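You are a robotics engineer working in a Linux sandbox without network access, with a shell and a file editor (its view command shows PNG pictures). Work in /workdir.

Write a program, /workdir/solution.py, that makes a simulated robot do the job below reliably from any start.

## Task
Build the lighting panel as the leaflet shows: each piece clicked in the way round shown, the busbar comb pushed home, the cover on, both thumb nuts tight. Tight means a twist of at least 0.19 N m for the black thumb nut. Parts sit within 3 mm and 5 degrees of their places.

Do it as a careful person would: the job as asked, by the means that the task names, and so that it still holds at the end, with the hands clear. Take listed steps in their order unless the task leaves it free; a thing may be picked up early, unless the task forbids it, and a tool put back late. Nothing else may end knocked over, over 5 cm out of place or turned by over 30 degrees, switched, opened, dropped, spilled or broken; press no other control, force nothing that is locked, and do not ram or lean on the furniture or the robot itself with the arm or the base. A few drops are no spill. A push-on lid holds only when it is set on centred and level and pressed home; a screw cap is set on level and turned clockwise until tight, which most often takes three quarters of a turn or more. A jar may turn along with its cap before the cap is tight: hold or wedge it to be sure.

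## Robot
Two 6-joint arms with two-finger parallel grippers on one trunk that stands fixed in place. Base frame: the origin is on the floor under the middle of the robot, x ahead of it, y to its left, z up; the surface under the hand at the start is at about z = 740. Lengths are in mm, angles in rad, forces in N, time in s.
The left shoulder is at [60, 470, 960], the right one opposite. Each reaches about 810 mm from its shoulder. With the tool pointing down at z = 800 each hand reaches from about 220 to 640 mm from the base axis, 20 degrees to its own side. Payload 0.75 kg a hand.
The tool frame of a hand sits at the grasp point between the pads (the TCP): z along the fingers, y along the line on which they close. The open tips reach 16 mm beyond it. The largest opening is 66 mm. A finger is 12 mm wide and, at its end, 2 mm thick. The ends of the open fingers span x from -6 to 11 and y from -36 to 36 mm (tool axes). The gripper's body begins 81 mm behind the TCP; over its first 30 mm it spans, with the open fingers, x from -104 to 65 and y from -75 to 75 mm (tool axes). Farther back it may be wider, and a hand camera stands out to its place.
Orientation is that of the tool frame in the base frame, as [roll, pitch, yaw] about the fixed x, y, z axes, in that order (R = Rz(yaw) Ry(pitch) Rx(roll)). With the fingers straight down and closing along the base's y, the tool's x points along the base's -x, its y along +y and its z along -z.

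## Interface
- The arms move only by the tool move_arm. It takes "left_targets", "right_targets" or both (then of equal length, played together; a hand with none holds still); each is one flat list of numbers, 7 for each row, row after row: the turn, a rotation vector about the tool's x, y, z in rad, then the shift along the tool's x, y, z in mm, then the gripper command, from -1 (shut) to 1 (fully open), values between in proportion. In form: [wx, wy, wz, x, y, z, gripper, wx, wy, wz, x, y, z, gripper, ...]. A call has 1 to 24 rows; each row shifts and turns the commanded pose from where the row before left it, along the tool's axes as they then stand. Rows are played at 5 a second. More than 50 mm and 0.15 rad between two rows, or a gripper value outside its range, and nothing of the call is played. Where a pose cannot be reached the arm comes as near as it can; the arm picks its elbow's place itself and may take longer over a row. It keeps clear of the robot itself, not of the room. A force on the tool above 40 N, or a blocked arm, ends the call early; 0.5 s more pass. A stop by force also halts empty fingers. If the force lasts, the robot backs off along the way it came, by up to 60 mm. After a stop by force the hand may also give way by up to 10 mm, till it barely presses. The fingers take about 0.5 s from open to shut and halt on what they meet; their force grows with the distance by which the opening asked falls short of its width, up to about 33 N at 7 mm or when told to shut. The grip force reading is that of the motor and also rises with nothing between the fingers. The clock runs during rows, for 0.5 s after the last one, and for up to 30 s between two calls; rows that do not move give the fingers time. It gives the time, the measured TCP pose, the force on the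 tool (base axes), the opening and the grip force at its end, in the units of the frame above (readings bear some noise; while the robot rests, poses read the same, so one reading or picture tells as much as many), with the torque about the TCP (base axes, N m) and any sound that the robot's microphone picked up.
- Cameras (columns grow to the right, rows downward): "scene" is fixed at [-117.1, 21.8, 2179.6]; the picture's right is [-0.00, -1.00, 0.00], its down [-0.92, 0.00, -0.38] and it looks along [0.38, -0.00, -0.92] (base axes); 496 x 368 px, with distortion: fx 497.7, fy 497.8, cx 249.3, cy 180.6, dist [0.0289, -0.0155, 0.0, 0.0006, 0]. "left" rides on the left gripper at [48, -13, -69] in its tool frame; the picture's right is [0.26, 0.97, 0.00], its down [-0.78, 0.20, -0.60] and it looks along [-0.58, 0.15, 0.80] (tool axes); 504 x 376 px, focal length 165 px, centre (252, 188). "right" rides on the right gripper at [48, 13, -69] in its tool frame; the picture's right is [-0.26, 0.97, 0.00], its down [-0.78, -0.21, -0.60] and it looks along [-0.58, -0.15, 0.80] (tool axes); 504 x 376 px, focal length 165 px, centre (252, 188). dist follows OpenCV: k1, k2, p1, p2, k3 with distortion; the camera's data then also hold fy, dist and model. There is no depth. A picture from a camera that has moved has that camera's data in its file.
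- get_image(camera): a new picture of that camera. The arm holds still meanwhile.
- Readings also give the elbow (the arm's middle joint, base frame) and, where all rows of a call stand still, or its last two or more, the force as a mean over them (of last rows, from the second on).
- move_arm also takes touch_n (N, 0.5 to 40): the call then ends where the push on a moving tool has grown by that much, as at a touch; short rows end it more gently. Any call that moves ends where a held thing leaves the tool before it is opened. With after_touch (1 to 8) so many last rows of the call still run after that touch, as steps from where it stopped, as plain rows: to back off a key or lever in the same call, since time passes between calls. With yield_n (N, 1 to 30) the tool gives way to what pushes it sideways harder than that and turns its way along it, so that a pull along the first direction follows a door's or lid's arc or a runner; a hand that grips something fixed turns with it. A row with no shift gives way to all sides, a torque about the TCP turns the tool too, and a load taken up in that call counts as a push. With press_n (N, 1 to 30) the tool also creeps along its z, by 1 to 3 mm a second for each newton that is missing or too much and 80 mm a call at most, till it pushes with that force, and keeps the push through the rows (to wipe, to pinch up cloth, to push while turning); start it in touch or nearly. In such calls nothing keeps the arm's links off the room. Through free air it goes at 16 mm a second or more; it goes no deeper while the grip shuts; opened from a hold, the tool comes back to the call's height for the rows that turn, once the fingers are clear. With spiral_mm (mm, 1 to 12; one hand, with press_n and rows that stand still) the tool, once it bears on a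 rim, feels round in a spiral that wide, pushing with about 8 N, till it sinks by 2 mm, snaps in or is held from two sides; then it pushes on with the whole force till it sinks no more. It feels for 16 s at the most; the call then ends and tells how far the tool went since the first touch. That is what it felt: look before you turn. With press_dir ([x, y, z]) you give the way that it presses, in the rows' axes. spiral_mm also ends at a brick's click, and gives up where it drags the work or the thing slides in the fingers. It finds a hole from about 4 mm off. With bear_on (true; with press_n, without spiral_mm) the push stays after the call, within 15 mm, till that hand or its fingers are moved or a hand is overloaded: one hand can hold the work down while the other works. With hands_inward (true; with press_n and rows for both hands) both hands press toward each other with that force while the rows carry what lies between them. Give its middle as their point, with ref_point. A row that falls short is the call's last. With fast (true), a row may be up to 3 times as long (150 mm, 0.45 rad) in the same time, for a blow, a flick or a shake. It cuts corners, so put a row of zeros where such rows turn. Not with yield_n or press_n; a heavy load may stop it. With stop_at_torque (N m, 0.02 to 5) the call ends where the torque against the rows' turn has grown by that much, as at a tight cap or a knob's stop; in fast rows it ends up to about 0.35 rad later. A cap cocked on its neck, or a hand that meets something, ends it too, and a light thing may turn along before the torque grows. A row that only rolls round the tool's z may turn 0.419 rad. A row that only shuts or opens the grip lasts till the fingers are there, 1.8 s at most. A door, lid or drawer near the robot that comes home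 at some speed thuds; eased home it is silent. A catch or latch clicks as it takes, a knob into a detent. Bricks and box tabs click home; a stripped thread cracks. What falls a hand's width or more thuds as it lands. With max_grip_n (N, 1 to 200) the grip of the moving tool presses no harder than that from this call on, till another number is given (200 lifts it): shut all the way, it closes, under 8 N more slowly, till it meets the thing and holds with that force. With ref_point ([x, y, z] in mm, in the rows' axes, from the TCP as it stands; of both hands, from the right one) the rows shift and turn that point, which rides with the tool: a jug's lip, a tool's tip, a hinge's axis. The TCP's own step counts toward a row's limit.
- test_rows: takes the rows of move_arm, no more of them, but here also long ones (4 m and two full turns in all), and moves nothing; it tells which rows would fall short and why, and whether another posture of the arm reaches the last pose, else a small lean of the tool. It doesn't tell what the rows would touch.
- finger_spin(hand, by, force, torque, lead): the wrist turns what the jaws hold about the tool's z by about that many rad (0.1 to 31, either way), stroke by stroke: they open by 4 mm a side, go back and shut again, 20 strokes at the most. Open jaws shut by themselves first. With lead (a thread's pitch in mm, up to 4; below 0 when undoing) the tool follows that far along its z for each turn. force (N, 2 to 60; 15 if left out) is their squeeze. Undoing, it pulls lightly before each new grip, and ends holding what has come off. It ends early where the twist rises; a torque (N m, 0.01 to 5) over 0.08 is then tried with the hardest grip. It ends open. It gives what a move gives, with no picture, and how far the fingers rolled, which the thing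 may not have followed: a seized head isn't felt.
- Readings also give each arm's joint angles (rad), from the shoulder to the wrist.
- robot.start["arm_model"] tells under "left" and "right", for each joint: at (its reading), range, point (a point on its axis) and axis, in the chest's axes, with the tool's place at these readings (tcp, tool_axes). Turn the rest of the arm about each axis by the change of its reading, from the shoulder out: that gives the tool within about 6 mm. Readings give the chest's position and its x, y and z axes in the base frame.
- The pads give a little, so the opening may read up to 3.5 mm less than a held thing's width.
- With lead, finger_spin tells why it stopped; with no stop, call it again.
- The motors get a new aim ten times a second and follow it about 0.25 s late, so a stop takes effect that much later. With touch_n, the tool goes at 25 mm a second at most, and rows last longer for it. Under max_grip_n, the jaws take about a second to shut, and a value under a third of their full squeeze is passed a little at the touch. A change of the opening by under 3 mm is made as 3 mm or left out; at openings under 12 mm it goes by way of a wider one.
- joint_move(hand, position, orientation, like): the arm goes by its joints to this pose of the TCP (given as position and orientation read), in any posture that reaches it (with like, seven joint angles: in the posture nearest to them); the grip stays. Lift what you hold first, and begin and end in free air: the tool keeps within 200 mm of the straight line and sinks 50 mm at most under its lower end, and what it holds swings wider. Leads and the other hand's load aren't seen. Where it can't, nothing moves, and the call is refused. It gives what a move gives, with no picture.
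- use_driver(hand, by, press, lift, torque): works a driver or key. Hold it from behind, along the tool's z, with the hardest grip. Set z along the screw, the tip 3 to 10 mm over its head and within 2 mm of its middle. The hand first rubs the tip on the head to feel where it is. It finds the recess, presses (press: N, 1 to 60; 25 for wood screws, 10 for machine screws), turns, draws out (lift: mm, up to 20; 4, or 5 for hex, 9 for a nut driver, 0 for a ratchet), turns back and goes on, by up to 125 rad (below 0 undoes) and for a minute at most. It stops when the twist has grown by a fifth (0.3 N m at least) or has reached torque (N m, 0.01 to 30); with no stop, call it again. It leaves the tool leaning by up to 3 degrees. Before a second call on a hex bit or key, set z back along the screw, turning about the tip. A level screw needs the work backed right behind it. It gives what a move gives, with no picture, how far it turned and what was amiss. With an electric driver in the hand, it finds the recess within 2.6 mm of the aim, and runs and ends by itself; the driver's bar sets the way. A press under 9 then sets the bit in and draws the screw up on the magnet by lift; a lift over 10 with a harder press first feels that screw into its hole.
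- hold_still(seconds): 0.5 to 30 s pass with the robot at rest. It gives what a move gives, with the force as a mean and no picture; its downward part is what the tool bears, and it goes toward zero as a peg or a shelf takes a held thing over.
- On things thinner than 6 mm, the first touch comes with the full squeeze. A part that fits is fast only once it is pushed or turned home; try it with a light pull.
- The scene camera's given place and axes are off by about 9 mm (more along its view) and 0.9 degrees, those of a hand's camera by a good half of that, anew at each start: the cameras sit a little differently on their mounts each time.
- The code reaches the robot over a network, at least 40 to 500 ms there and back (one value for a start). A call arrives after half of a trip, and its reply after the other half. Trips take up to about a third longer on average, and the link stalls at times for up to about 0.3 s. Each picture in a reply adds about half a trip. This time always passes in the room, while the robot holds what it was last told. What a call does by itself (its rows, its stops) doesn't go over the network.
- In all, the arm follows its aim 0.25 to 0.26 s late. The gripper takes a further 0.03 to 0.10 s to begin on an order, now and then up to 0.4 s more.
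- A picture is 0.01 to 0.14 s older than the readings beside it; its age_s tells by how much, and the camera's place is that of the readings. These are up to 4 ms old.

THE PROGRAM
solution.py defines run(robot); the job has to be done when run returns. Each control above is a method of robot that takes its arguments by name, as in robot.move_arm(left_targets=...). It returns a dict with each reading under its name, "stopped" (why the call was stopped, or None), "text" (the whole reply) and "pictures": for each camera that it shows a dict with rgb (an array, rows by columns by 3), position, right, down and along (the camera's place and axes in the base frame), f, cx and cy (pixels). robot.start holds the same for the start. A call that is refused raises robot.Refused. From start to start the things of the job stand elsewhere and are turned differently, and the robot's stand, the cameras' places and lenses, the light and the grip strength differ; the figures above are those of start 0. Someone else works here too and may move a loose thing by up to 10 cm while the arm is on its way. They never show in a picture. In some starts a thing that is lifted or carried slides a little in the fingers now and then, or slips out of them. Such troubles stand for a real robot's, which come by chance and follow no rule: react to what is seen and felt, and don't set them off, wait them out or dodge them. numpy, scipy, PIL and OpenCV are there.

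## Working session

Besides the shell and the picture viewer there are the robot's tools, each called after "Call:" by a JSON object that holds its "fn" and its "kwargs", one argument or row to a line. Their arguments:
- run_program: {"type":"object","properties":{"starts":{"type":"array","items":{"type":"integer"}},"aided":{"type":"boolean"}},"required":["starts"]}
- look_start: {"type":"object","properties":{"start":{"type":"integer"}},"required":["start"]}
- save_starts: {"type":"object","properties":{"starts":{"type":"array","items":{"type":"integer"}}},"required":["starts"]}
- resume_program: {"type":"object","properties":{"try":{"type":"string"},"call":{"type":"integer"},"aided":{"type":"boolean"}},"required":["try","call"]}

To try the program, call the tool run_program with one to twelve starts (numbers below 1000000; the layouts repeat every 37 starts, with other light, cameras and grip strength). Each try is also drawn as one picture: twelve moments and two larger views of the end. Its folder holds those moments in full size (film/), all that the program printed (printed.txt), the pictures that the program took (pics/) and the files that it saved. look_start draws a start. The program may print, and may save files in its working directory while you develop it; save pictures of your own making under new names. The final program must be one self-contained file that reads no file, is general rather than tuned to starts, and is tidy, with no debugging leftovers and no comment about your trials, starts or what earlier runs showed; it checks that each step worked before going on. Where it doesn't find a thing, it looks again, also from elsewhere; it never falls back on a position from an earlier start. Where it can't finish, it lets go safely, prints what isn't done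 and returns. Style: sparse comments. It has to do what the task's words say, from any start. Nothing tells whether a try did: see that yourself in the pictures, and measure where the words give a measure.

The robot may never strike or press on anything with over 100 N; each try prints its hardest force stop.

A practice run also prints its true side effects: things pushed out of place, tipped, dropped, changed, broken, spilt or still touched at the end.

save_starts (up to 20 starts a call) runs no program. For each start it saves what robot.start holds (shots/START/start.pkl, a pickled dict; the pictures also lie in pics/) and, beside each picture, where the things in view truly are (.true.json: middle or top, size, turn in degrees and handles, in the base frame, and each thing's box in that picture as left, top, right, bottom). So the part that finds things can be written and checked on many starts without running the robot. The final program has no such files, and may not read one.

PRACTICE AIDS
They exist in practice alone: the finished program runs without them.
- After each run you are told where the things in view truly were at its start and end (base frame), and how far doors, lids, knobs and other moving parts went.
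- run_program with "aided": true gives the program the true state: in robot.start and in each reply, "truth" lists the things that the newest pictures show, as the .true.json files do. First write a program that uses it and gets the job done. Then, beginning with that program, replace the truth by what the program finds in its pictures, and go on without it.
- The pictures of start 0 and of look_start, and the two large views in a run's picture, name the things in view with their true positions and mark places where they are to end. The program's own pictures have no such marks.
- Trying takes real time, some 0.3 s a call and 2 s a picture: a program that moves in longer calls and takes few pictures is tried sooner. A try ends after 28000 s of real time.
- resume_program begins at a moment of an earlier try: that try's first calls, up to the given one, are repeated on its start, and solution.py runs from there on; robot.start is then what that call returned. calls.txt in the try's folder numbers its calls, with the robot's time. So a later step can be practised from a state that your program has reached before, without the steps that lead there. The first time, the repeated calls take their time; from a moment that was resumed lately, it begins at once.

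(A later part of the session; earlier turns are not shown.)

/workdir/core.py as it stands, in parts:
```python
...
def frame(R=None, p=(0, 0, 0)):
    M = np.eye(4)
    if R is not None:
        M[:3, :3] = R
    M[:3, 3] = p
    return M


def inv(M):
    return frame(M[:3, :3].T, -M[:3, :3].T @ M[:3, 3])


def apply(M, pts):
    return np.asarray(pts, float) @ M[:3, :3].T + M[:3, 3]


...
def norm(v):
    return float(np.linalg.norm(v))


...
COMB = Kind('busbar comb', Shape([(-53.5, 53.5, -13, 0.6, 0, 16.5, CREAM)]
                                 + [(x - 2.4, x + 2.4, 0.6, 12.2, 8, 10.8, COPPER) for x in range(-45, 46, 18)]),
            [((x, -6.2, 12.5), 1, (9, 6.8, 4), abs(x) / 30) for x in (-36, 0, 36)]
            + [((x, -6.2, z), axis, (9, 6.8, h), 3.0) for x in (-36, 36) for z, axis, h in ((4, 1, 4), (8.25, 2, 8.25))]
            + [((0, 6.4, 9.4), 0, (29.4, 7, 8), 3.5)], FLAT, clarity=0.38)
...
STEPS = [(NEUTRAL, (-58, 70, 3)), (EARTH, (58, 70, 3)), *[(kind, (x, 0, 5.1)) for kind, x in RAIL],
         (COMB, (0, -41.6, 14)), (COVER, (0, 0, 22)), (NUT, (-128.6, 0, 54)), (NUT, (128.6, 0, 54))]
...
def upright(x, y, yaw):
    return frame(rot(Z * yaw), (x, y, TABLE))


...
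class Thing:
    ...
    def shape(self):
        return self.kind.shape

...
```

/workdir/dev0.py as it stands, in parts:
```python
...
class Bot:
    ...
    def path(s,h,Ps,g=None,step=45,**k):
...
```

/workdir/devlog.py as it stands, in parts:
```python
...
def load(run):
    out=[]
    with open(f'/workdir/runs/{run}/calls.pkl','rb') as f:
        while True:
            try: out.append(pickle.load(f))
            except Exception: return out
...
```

Call:
{"fn": "run_program", "kwargs": {
  "starts": [438,439,440,441,442,443,444,445]
}}

```text
start 438: the program ran to its end; ended at 2257 s after 1277 calls; force stops 0; side effects: none; picture: runs/070_start438/film.png
truly, at the start (base frame, mm): busbar comb middle [272.0, 141.0, 748.0], turned 30.0 degrees; white panel cover middle [373.0, 529.0, 766.0], turned -100.0 degrees; blue neutral bar middle [593.0, 183.0, 748.0], turned 128.0 degrees; green earth bar middle [614.0, 501.0, 748.0], turned -101.0 degrees; red main switch middle [567.0, -126.0, 758.0], turned -95.0 degrees; black earth leakage trip middle [307.0, -308.0, 758.0], turned -153.0 degrees; green breaker middle [325.0, -158.0, 778.0], turned -92.0 degrees; green breaker middle [425.0, -66.0, 778.0], turned -59.0 degrees; yellow breaker middle [312.0, -220.0, 778.0], turned -102.0 degrees; blue breaker middle [313.0, -95.0, 778.0], turned -124.0 degrees; blue breaker middle [454.0, -149.0, 778.0], turned -112.0 degrees; grey time switch middle [596.0, 31.0, 758.0], turned 22.0 degrees; white blanking piece middle [424.0, -369.0, 749.0], turned -162.0 degrees; black end stop middle [419.0, -251.0, 745.0], turned -35.0 degrees; black thumb nut middle [595.0, -217.0, 748.0], turned 99.0 degrees; black thumb nut middle [623.0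, -275.0, 748.0], turned -21.0 degrees
truly, at the end (base frame, mm): white panel cover middle [425.0, 175.0, 790.0], turned -90.0 degrees; red main switch middle [425.0, 265.0, 784.0], turned -90.0 degrees; black earth leakage trip middle [425.0, 229.0, 784.0], turned -90.0 degrees; green breaker middle [425.0, 184.0, 784.0], turned -90.0 degrees; green breaker middle [425.0, 202.0, 784.0], turned -90.0 degrees; yellow breaker middle [425.0, 166.0, 784.0], turned -90.0 degrees; blue breaker middle [425.0, 148.0, 784.0], turned -90.0 degrees; blue breaker middle [425.0, 130.0, 784.0], turned -90.0 degrees; grey time switch middle [425.0, 103.0, 782.0], turned -90.0 degrees; white blanking piece middle [425.0, 76.0, 779.0], turned -90.0 degrees; black thumb nut middle [425.0, 304.0, 802.0], turned -156.0 degrees; black thumb nut middle [425.0, 46.0, 802.0], turned -69.0 degrees
Setback: the blue neutral bar slipped.
The panel is built.

start 439: the program ran to its end; ended at 2230 s after 1257 calls; force stops 0; side effects: none; picture: runs/070_start439/film.png
truly, at the start (base frame, mm): busbar comb middle [232.0, 136.0, 748.0], turned 99.0 degrees; white panel cover middle [325.0, 431.0, 766.0], turned -91.0 degrees; blue neutral bar middle [466.0, 405.0, 748.0], turned 77.0 degrees; green earth bar middle [617.0, 361.0, 748.0], turned 158.0 degrees; red main switch middle [282.0, -415.0, 758.0], turned 160.0 degrees; black earth leakage trip middle [228.0, -102.0, 758.0], turned 137.0 degrees; green breaker middle [296.0, -266.0, 778.0], turned -95.0 degrees; green breaker middle [364.0, -136.0, 778.0], turned -90.0 degrees; yellow breaker middle [290.0, -329.0, 778.0], turned -89.0 degrees; blue breaker middle [264.0, -190.0, 778.0], turned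 -92.0 degrees; blue breaker middle [479.0, -225.0, 778.0], turned -109.0 degrees; grey time switch middle [544.0, -60.0, 758.0], turned 3.0 degrees; white blanking piece middle [374.0, -197.0, 749.0], turned -5.0 degrees; black end stop middle [590.0, -245.0, 745.0], turned -50.0 degrees; black thumb nut middle [521.0, -153.0, 748.0], turned -58.0 degrees; black thumb nut middle [432.0, -294.0, 748.0], turned -35.0 degrees
truly, at the end (base frame, mm): white panel cover middle [375.0, 75.0, 790.0], turned -90.0 degrees; red main switch middle [375.0, 165.0, 784.0], turned -90.0 degrees; black earth leakage trip middle [375.0, 129.0, 784.0], turned -90.0 degrees; green breaker middle [375.0, 84.0, 784.0], turned -90.0 degrees; green breaker middle [375.0, 102.0, 784.0], turned -90.0 degrees; yellow breaker middle [375.0, 66.0, 784.0], turned -90.0 degrees; blue breaker middle [375.0, 30.0, 784.0], turned -90.0 degrees; blue breaker middle [375.0, 48.0, 784.0], turned -90.0 degrees; grey time switch middle [375.0, 3.0, 782.0], turned -90.0 degrees; white blanking piece middle [375.0, -24.0, 779.0], turned -90.0 degrees; black thumb nut middle [375.0, -54.0, 802.0], turned 109.0 degrees; black thumb nut middle [375.0, 204.0, 802.0], turned -149.0 degrees
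The panel is built.

start 440: the program ran to its end; ended at 2554 s after 1327 calls; force stops 0; side effects: none; picture: runs/070_start440/film.png
truly, at the start (base frame, mm): busbar comb middle [272.0, 77.0, 748.0], turned -140.0 degrees; white panel cover middle [397.0, 484.0, 766.0], turned -86.0 degrees; blue neutral bar middle [576.0, 177.0, 748.0], turned -104.0 degrees; green earth bar middle [573.0, 375.0, 748.0], turned 88.0 degrees; red main switch middle [665.0, -267.0, 758.0], turned 119.0 degrees; black earth leakage trip middle [308.0, -78.0, 758.0], turned -73.0 degrees; green breaker middle [308.0, -189.0, 778.0], turned -83.0 degrees; green breaker middle [419.0, -71.0, 778.0], turned -98.0 degrees; yellow breaker middle [325.0, -244.0, 778.0], turned -73.0 degrees; blue breaker middle [320.0, -150.0, 778.0], turned -87.0 degrees; blue breaker middle [443.0, -184.0, 778.0], turned -71.0 degrees; grey time switch middle [509.0, -388.0, 758.0], turned -120.0 degrees; white blanking piece middle [582.0, 12.0, 749.0], turned -104.0 degrees; black end stop middle [422.0, -283.0, 745.0], turned 60.0 degrees; black thumb nut middle [588.0, -65.0, 748.0], turned -20.0 degrees; black thumb nut middle [261.0, -371.0, 748.0], turned -132.0 degrees
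truly, at the end (base frame, mm): white panel cover middle [425.0, 124.0, 790.0], turned -90.0 degrees; red main switch middle [425.0, 215.0, 784.0], turned -90.0 degrees; black earth leakage trip middle [425.0, 179.0, 784.0], turned -90.0 degrees; green breaker middle [425.0, 134.0, 784.0], turned -90.0 degrees; green breaker middle [425.0, 152.0, 784.0], turned -90.0 degrees; yellow breaker middle [425.0, 116.0, 784.0], turned -90.0 degrees; blue breaker middle [425.0, 98.0, 784.0], turned -90.0 degrees; blue breaker middle [425.0, 80.0, 784.0], turned -90.0 degrees; grey time switch middle [425.0, 53.0, 782.0], turned -90.0 degrees; white blanking piece middle [425.0, 26.0, 779.0], turned -90.0 degrees; black thumb nut middle [425.0, -4.0, 802.0], turned 0.0 degrees; black thumb nut middle [425.0, 254.0, 802.0], turned 138.0 degrees
Setback: the black earth leakage trip is not as it was.
The panel is built.

start 441: the program ran to its end; ended at 2320 s after 1297 calls; force stops 0; side effects: none; picture: runs/070_start441/film.png
truly, at the start (base frame, mm): busbar comb middle [594.0, 106.0, 748.0], turned 92.0 degrees; white panel cover middle [347.0, 465.0, 766.0], turned -95.0 degrees; blue neutral bar middle [542.0, 189.0, 748.0], turned -95.0 degrees; green earth bar middle [603.0, 465.0, 748.0], turned -40.0 degrees; red main switch middle [698.0, -338.0, 758.0], turned -54.0 degrees; black earth leakage trip middle [288.0, -27.0, 758.0], turned -18.0 degrees; green breaker middle [343.0, -111.0, 778.0], turned -89.0 degrees; green breaker middle [526.0, -66.0, 778.0], turned -74.0 degrees; yellow breaker middle [375.0, -258.0, 778.0], turned -113.0 degrees; blue breaker middle [324.0, -174.0, 778.0], turned -91.0 degrees; blue breaker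 middle [425.0, -174.0, 778.0], turned -77.0 degrees; grey time switch middle [438.0, -373.0, 758.0], turned -119.0 degrees; white blanking piece middle [285.0, 201.0, 774.0], turned 138.0 degrees; black end stop middle [545.0, -125.0, 745.0], turned -81.0 degrees; black thumb nut middle [605.0, -17.0, 748.0], turned 44.0 degrees; black thumb nut middle [591.0, -262.0, 748.0], turned -136.0 degrees
truly, at the end (base frame, mm): white panel cover middle [425.0, 125.0, 790.0], turned -90.0 degrees; red main switch middle [425.0, 215.0, 784.0], turned -90.0 degrees; black earth leakage trip middle [425.0, 179.0, 784.0], turned -90.0 degrees; green breaker middle [425.0, 152.0, 784.0], turned -90.0 degrees; green breaker middle [425.0, 134.0, 784.0], turned -90.0 degrees; yellow breaker middle [425.0, 116.0, 784.0], turned -90.0 degrees; blue breaker middle [425.0, 80.0, 784.0], turned -90.0 degrees; blue breaker middle [425.0, 98.0, 784.0], turned -90.0 degrees; grey time switch middle [425.0, 53.0, 782.0], turned -90.0 degrees; white blanking piece middle [425.0, 26.0, 779.0], turned -90.0 degrees; black thumb nut middle [425.0, -4.0, 802.0], turned -130.0 degrees; black thumb nut middle [425.0, 254.0, 802.0], turned -63.0 degrees
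The panel is built.

start 442: the program ran to its end; ended at 2545 s after 1385 calls; force stops 0; side effects: none; picture: runs/070_start442/film.png
truly, at the start (base frame, mm): busbar comb middle [287.0, 109.0, 748.0], turned -102.0 degrees; white panel cover middle [428.0, 470.0, 766.0], turned -97.0 degrees; blue neutral bar middle [584.0, 283.0, 748.0], turned -179.0 degrees; green earth bar middle [601.0, 435.0, 748.0], turned 98.0 degrees; red main switch middle [656.0, -321.0, 758.0], turned -141.0 degrees; black earth leakage trip middle [484.0, -278.0, 758.0], turned -72.0 degrees; green breaker middle [325.0, -196.0, 778.0], turned -85.0 degrees; green breaker middle [498.0, -95.0, 778.0], turned -115.0 degrees; yellow breaker middle [348.0, -271.0, 778.0], turned -101.0 degrees; blue breaker middle [388.0, -88.0, 778.0], turned -93.0 degrees; blue breaker middle [398.0, -152.0, 778.0], turned -96.0 degrees; grey time switch middle [650.0, -120.0, 758.0], turned 95.0 degrees; white blanking piece middle [590.0, 146.0, 749.0], turned 58.0 degrees; black end stop middle [245.0, -175.0, 745.0], turned 166.0 degrees; black thumb nut middle [616.0, -20.0, 748.0], turned -65.0 degrees; black thumb nut middle [450.0, -369.0, 748.0], turned 54.0 degrees
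truly, at the end (base frame, mm): white panel cover middle [426.0, 124.0, 790.0], turned -90.0 degrees; red main switch middle [425.0, 215.0, 784.0], turned -90.0 degrees; black earth leakage trip middle [425.0, 179.0, 784.0], turned -90.0 degrees; green breaker middle [425.0, 152.0, 784.0], turned -90.0 degrees; green breaker middle [425.0, 134.0, 784.0], turned -90.0 degrees; yellow breaker middle [425.0, 116.0, 784.0], turned -90.0 degrees; blue breaker middle [425.0, 98.0, 784.0], turned -90.0 degrees; blue breaker middle [425.0, 80.0, 784.0], turned -90.0 degrees; grey time switch middle [425.0, 53.0, 782.0], turned -90.0 degrees; white blanking piece middle [425.0, 26.0, 779.0], turned -90.0 degrees; black thumb nut middle [425.0, -4.0, 802.0], turned 93.0 degrees; black thumb nut middle [425.0, 254.0, 802.0], turned -62.0 degrees
Setback: the fingers missed the white blanking piece.
The panel is built.

start 443: the program ran to its end; ended at 2290 s after 1246 calls; force stops 0; side effects: none; picture: runs/070_start443/film.png
truly, at the start (base frame, mm): busbar comb middle [239.0, 13.0, 748.0], turned -53.0 degrees; white panel cover middle [353.0, 393.0, 766.0], turned -96.0 degrees; blue neutral bar middle [251.0, 186.0, 748.0], turned -26.0 degrees; green earth bar middle [662.0, 210.0, 748.0], turned -119.0 degrees; red main switch middle [470.0, -458.0, 758.0], turned 133.0 degrees; black earth leakage trip middle [259.0, -207.0, 758.0], turned 98.0 degrees; green breaker middle [295.0, -346.0, 778.0], turned -90.0 degrees; green breaker middle [397.0, -238.0, 778.0], turned -84.0 degrees; yellow breaker middle [267.0, -411.0, 778.0], turned -112.0 degrees; blue breaker middle [278.0, -305.0, 778.0], turned -80.0 degrees; blue breaker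 middle [418.0, -363.0, 778.0], turned -85.0 degrees; grey time switch middle [546.0, -270.0, 758.0], turned -164.0 degrees; white blanking piece middle [557.0, -125.0, 749.0], turned 130.0 degrees; black end stop middle [362.0, -520.0, 745.0], turned -160.0 degrees; black thumb nut middle [604.0, -504.0, 748.0], turned -175.0 degrees; black thumb nut middle [373.0, -287.0, 748.0], turned 113.0 degrees
truly, at the end (base frame, mm): white panel cover middle [375.0, -25.0, 790.0], turned -90.0 degrees; red main switch middle [375.0, 65.0, 784.0], turned -90.0 degrees; black earth leakage trip middle [375.0, 29.0, 784.0], turned -90.0 degrees; green breaker middle [375.0, -16.0, 784.0], turned -90.0 degrees; green breaker middle [375.0, 2.0, 784.0], turned -90.0 degrees; yellow breaker middle [375.0, -34.0, 784.0], turned -90.0 degrees; blue breaker middle [375.0, -70.0, 783.0], turned -90.0 degrees; blue breaker middle [375.0, -52.0, 784.0], turned -90.0 degrees; grey time switch middle [375.0, -97.0, 782.0], turned -89.0 degrees; white blanking piece middle [375.0, -124.0, 779.0], turned -90.0 degrees; black thumb nut middle [375.0, 104.0, 802.0], turned 137.0 degrees; black thumb nut middle [375.0, -154.0, 802.0], turned 51.0 degrees
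Setback: the black end stop is not as it was.
The panel is built.

start 444: the program ran to its end; ended at 2711 s after 1325 calls; force stops 0; side effects: none; picture: runs/070_start444/film.png
truly, at the start (base frame, mm): busbar comb middle [332.0, 77.0, 748.0], turned 89.0 degrees; white panel cover middle [408.0, 410.0, 766.0], turned -91.0 degrees; blue neutral bar middle [574.0, 322.0, 748.0], turned -150.0 degrees; green earth bar middle [698.0, 419.0, 748.0], turned -154.0 degrees; red main switch middle [504.0, -431.0, 758.0], turned 16.0 degrees; black earth leakage trip middle [407.0, -116.0, 758.0], turned -13.0 degrees; green breaker middle [367.0, -265.0, 778.0], turned -91.0 degrees; green breaker middle [597.0, -148.0, 778.0], turned -80.0 degrees; yellow breaker middle [398.0, -327.0, 778.0], turned -68.0 degrees; blue breaker middle [334.0, -210.0, 778.0], turned -81.0 degrees; blue breaker middle [521.0, -268.0, 778.0], turned -107.0 degrees; grey time switch middle [634.0, -293.0, 758.0], turned -170.0 degrees; white blanking piece middle [320.0, -61.0, 749.0], turned -166.0 degrees; black end stop middle [636.0, -68.0, 745.0], turned -52.0 degrees; black thumb nut middle [766.0, -360.0, 748.0], turned 75.0 degrees; black thumb nut middle [555.0, -335.0, 748.0], turned 175.0 degrees
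truly, at the end (base frame, mm): white panel cover middle [475.0, 75.0, 790.0], turned -90.0 degrees; red main switch middle [475.0, 165.0, 784.0], turned -90.0 degrees; black earth leakage trip middle [475.0, 129.0, 784.0], turned -90.0 degrees; green breaker middle [475.0, 102.0, 784.0], turned -90.0 degrees; green breaker middle [475.0, 84.0, 784.0], turned -90.0 degrees; yellow breaker middle [475.0, 66.0, 784.0], turned -90.0 degrees; blue breaker middle [475.0, 30.0, 784.0], turned -90.0 degrees; blue breaker middle [475.0, 48.0, 784.0], turned -90.0 degrees; grey time switch middle [475.0, 3.0, 782.0], turned -90.0 degrees; white blanking piece middle [475.0, -24.0, 779.0], turned -90.0 degrees; black thumb nut middle [475.0, -54.0, 802.0], turned 45.0 degrees; black thumb nut middle [475.0, 204.0, 802.0], turned 11.0 degrees
Setback: the black earth leakage trip slipped.
Setback: the white blanking piece is not held as was thought.
Setback: the black thumb nut slipped.
The panel is built.

start 445: the program ran to its end; ended at 2317 s after 1254 calls; force stops 0; side effects: none; picture: runs/070_start445/film.png
truly, at the start (base frame, mm): busbar comb middle [287.0, 54.0, 748.0], turned -98.0 degrees; white panel cover middle [357.0, 440.0, 766.0], turned 91.0 degrees; blue neutral bar middle [564.0, 581.0, 748.0], turned 64.0 degrees; green earth bar middle [697.0, 365.0, 748.0], turned 134.0 degrees; red main switch middle [557.0, -158.0, 758.0], turned -10.0 degrees; black earth leakage trip middle [277.0, 204.0, 758.0], turned 171.0 degrees; green breaker middle [327.0, -190.0, 778.0], turned -93.0 degrees; green breaker middle [431.0, -82.0, 778.0], turned -76.0 degrees; yellow breaker middle [340.0, -274.0, 778.0], turned -102.0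 degrees; blue breaker middle [316.0, -128.0, 778.0], turned -80.0 degrees; blue breaker middle [442.0, -232.0, 778.0], turned -99.0 degrees; grey time switch middle [405.0, -362.0, 758.0], turned 116.0 degrees; white blanking piece middle [587.0, -384.0, 749.0], turned 47.0 degrees; black end stop middle [576.0, 97.0, 745.0], turned 23.0 degrees; black thumb nut middle [340.0, -79.0, 748.0], turned 8.0 degrees; black thumb nut middle [259.0, -266.0, 748.0], turned -69.0 degrees
truly, at the end (base frame, mm): white panel cover middle [425.0, 125.0, 790.0], turned -90.0 degrees; red main switch middle [425.0, 215.0, 784.0], turned -90.0 degrees; black earth leakage trip middle [425.0, 179.0, 784.0], turned -90.0 degrees; green breaker middle [425.0, 134.0, 784.0], turned -90.0 degrees; green breaker middle [425.0, 152.0, 784.0], turned -90.0 degrees; yellow breaker middle [425.0, 116.0, 784.0], turned -90.0 degrees; blue breaker middle [425.0, 98.0, 784.0], turned -90.0 degrees; blue breaker middle [425.0, 80.0, 784.0], turned -90.0 degrees; grey time switch middle [425.0, 53.0, 782.0], turned -90.0 degrees; white blanking piece middle [425.0, 26.0, 779.0], turned -90.0 degrees; black thumb nut middle [425.0, 254.0, 802.0], turned -61.0 degrees; black thumb nut middle [425.0, -4.0, 802.0], turned -59.0 degrees
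The panel is built.
```

```bash
cd /workdir && export OMP_NUM_THREADS=1 OPENBLAS_NUM_THREADS=1 && cat tools/hid.py | head -40 && python tools/hid.py 070 438:425:175 439:375:75 440:425:125 441:425:125 442:425:125 443:375:-25 444:475:75 445:425:125
```

```text
"""hid.py RUN start:x:y ... -> the last pictures that show the comb before the cover is on"""
import sys,glob,json,os; sys.path.insert(0,'/workdir')
from core import *
cv2.setNumThreads(1)
run=sys.argv[1]; tiles=[]
panel=functools.reduce(lambda s,st:s.plus(st[0].shape,st[1]),STEPS[:12],BASE)
for a in sys.argv[2:]:
    s,x,y=map(int,a.split(':')); B=upright(x,y,-np.pi/2); seat=B@frame(p=STEPS[12][1])
    fs=sorted([f for f in glob.glob('/workdir/runs/%s_start%d/pics/*.json'%(run,s)) if 'scene' not in f and 'true' not in f],key=lambda f:int(os.path.basename(f).split('_')[0]))
    best=None
    for f in reversed(fs[len(fs)//2:]):
        p=json.load(open(f)); p['rgb']=cv2.imread(f[:-4]+'png')[...,::-1]; v=View(p,camera_pose(p))
        c=apply(seat,COMB.shape.centre); px,d=v.project(c)
        if not(40<d<230 and v.free(px,40)) or apply(inv(B),v.pose[:3,3])[1]>-30: continue
        fit=Fit(v,panel,B,spread(9,3.5),[(COMB.shape,seat)])
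        if fit.share>0.3:
            B2=fit.pose; cf=[Fit(v,COMB.shape,B2@frame(p=np.add(STEPS[12][1],(0,dy,0))),spread((2.5,2.5,0.5),1.5),[(panel,B2)]) for dy in(0,-5,-10,-19)]
            c=max(cf,key=lambda f:f.share); m=gap(frame(p=STEPS[12][1]),inv(B2)@c.pose)
            print(s,os.path.basename(f),'panel %.2f comb %.2f miss'%(fit.share,c.share),m[:3].round(1),(m[3:]/DEG).round(1))
            best=cv2.imread(f[:-4]+'png'); cv2.putText(best,'%d %s'%(s,os.path.basename(f)[:-5]),(5,18),0,0.6,(0,0,255),2); break
    tiles.append(best if best is not None else np.zeros((376,504,3),np.uint8))
while len(tiles)%3: tiles.append(np.zeros((376,504,3),np.uint8))
cv2.imwrite('/workdir/v/a.png',np.vstack([np.hstack(tiles[i:i+3]) for i in range(0,len(tiles),3)]))
438 630_left.json panel 0.38 comb 0.50 miss [-0.4 -0.5 -0. ] [ 1.   0.  -0.1]
439 641_left.json panel 0.31 comb 0.38 miss [  6.9 -19.3   0.5] [-1.4 -5.4  0.5]
440 643_left.json panel 0.31 comb 0.41 miss [ 0.2 -0.1  0.3] [ 0.1  0.4 -0.2]
441 612_left.json panel 0.32 comb 0.43 miss [ -0.5 -20.1  -0.9] [ 2.5  0.3 -0. ]
442 724_left.json panel 0.31 comb 0.37 miss [0.1 0.1 0.3] [ 0.1 -0.2  0.1]
443 699_right.json panel 0.32 comb 0.15 miss [  0.7 -12.8   0.2] [-0.3 -0.   0.1]
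444 720_left.json panel 0.33 comb 0.40 miss [-0.7  0.   0.3] [-0.2  0.1 -0.2]
445 617_left.json panel 0.32 comb 0.39 miss [ 0.2 -0.1  0.3] [-0.1  0.3 -0.5]
```

View /workdir/v/a.png

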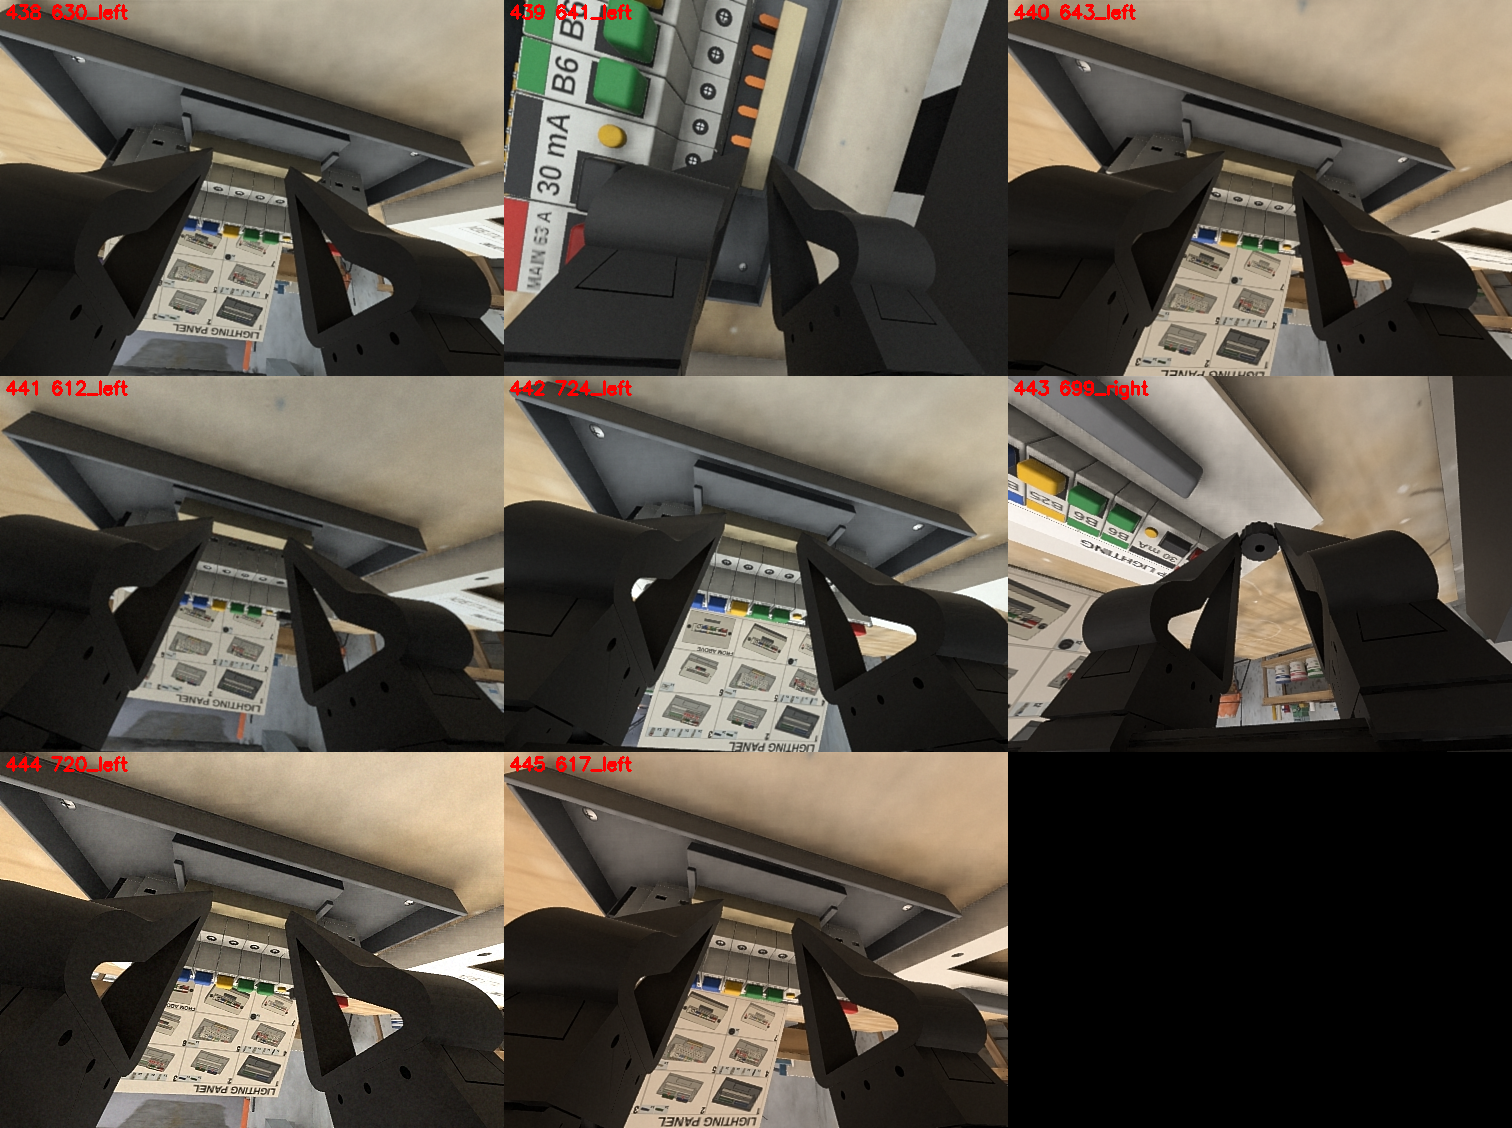

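View /workdir/runs/070_start444/film.png

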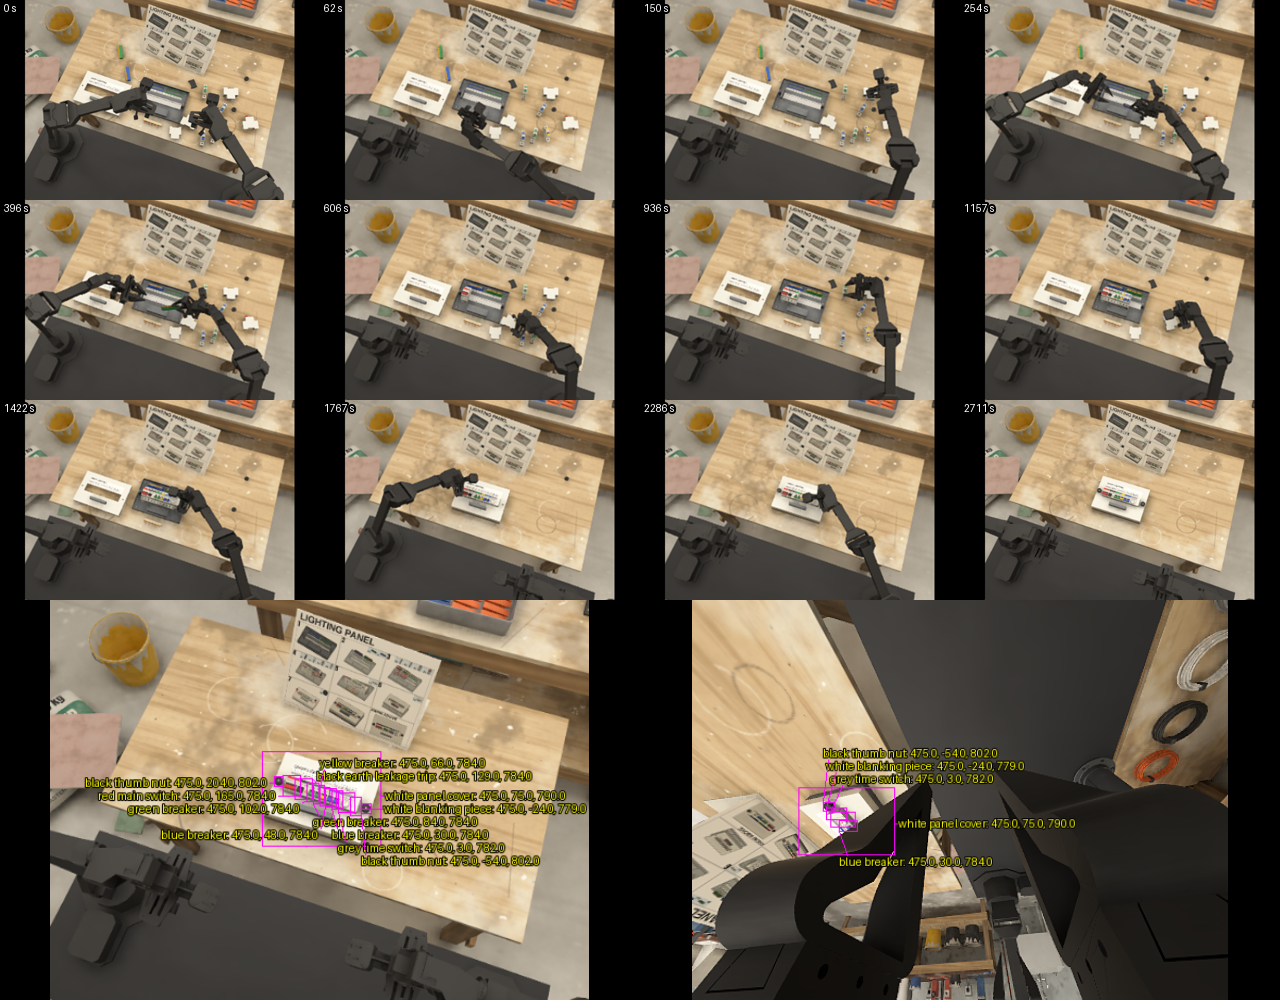

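```bash
cd /workdir && export OMP_NUM_THREADS=1 OPENBLAS_NUM_THREADS=1 && cat tools/sheet.py && cat > tools/hid2.py <<'EOF'
"""hid2.py RUN start:x:y ... -> numbers of the pictures taken from the front of the panel near the comb"""
import sys,glob,json,os; sys.path.insert(0,'/workdir')
from core import *
run=sys.argv[1]
for a in sys.argv[2:]:
    s,x,y=map(int,a.split(':')); B=upright(x,y,-np.pi/2); seat=B@frame(p=STEPS[12][1])
    fs=sorted([f for f in glob.glob('/workdir/runs/%s_start%d/pics/*.json'%(run,s)) if 'scene' not in f and 'true' not in f],key=lambda f:int(os.path.basename(f).split('_')[0]))
    out=[]
    for f in fs[len(fs)//2:]:
        p=json.load(open(f)); c=apply(seat,COMB.shape.centre)
        d=np.array(c)-np.array(p['position'])
        if np.linalg.norm(d)<170 and apply(inv(B),np.array(p['position']))[1]<-50: out.append(os.path.basename(f)[:-5])
    print(s,' '.join(out))
EOF
python tools/hid2.py 070 439:375:75 441:425:125 443:375:-25
```

```text
import sys,cv2,glob,json,numpy as np
run=sys.argv[1]; cols=int(sys.argv[2]); t=[]
for n in sys.argv[3:]:
    f=glob.glob('/workdir/runs/%s/pics/%03d_*.png'%(run,int(n)))[0]; im=cv2.imread(f); p=json.load(open(f[:-3]+'json'))
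    cv2.putText(im,'%s %s'%(n,np.round(p['position']).astype(int).tolist()),(5,18),0,0.55,(0,0,255),2); t.append(im)
while len(t)%cols: t.append(np.zeros_like(t[0]))
cv2.imwrite('/workdir/v/a.png',np.vstack([np.hstack(t[i:i+cols]) for i in range(0,len(t),cols)]))
439 627_left 632_left 654_left 667_left 682_left 691_left
441 596_left 600_left 612_left 624_left 640_left 652_left
443 622_right 624_right 630_right 642_right 655_right 667_left 672_left 685_left 699_right 718_left
```

```bash
cd /workdir && export OMP_NUM_THREADS=1 OPENBLAS_NUM_THREADS=1 && python - <<'EOF'
import cv2,glob,numpy as np
rows=[]
for s,ns in ((439,(654,667,682)),(441,(612,624,640)),(443,(642,655,667))):
    t=[]
    for n in ns:
        f=glob.glob('runs/070_start%d/pics/%03d_*.png'%(s,n))[0]; im=cv2.imread(f)
        cv2.putText(im,'%d %d'%(s,n),(5,18),0,0.6,(0,0,255),2); t.append(im)
    rows.append(np.hstack(t))
cv2.imwrite('v/a.png',np.vstack(rows))
EOF
```

```text
(no output)
```

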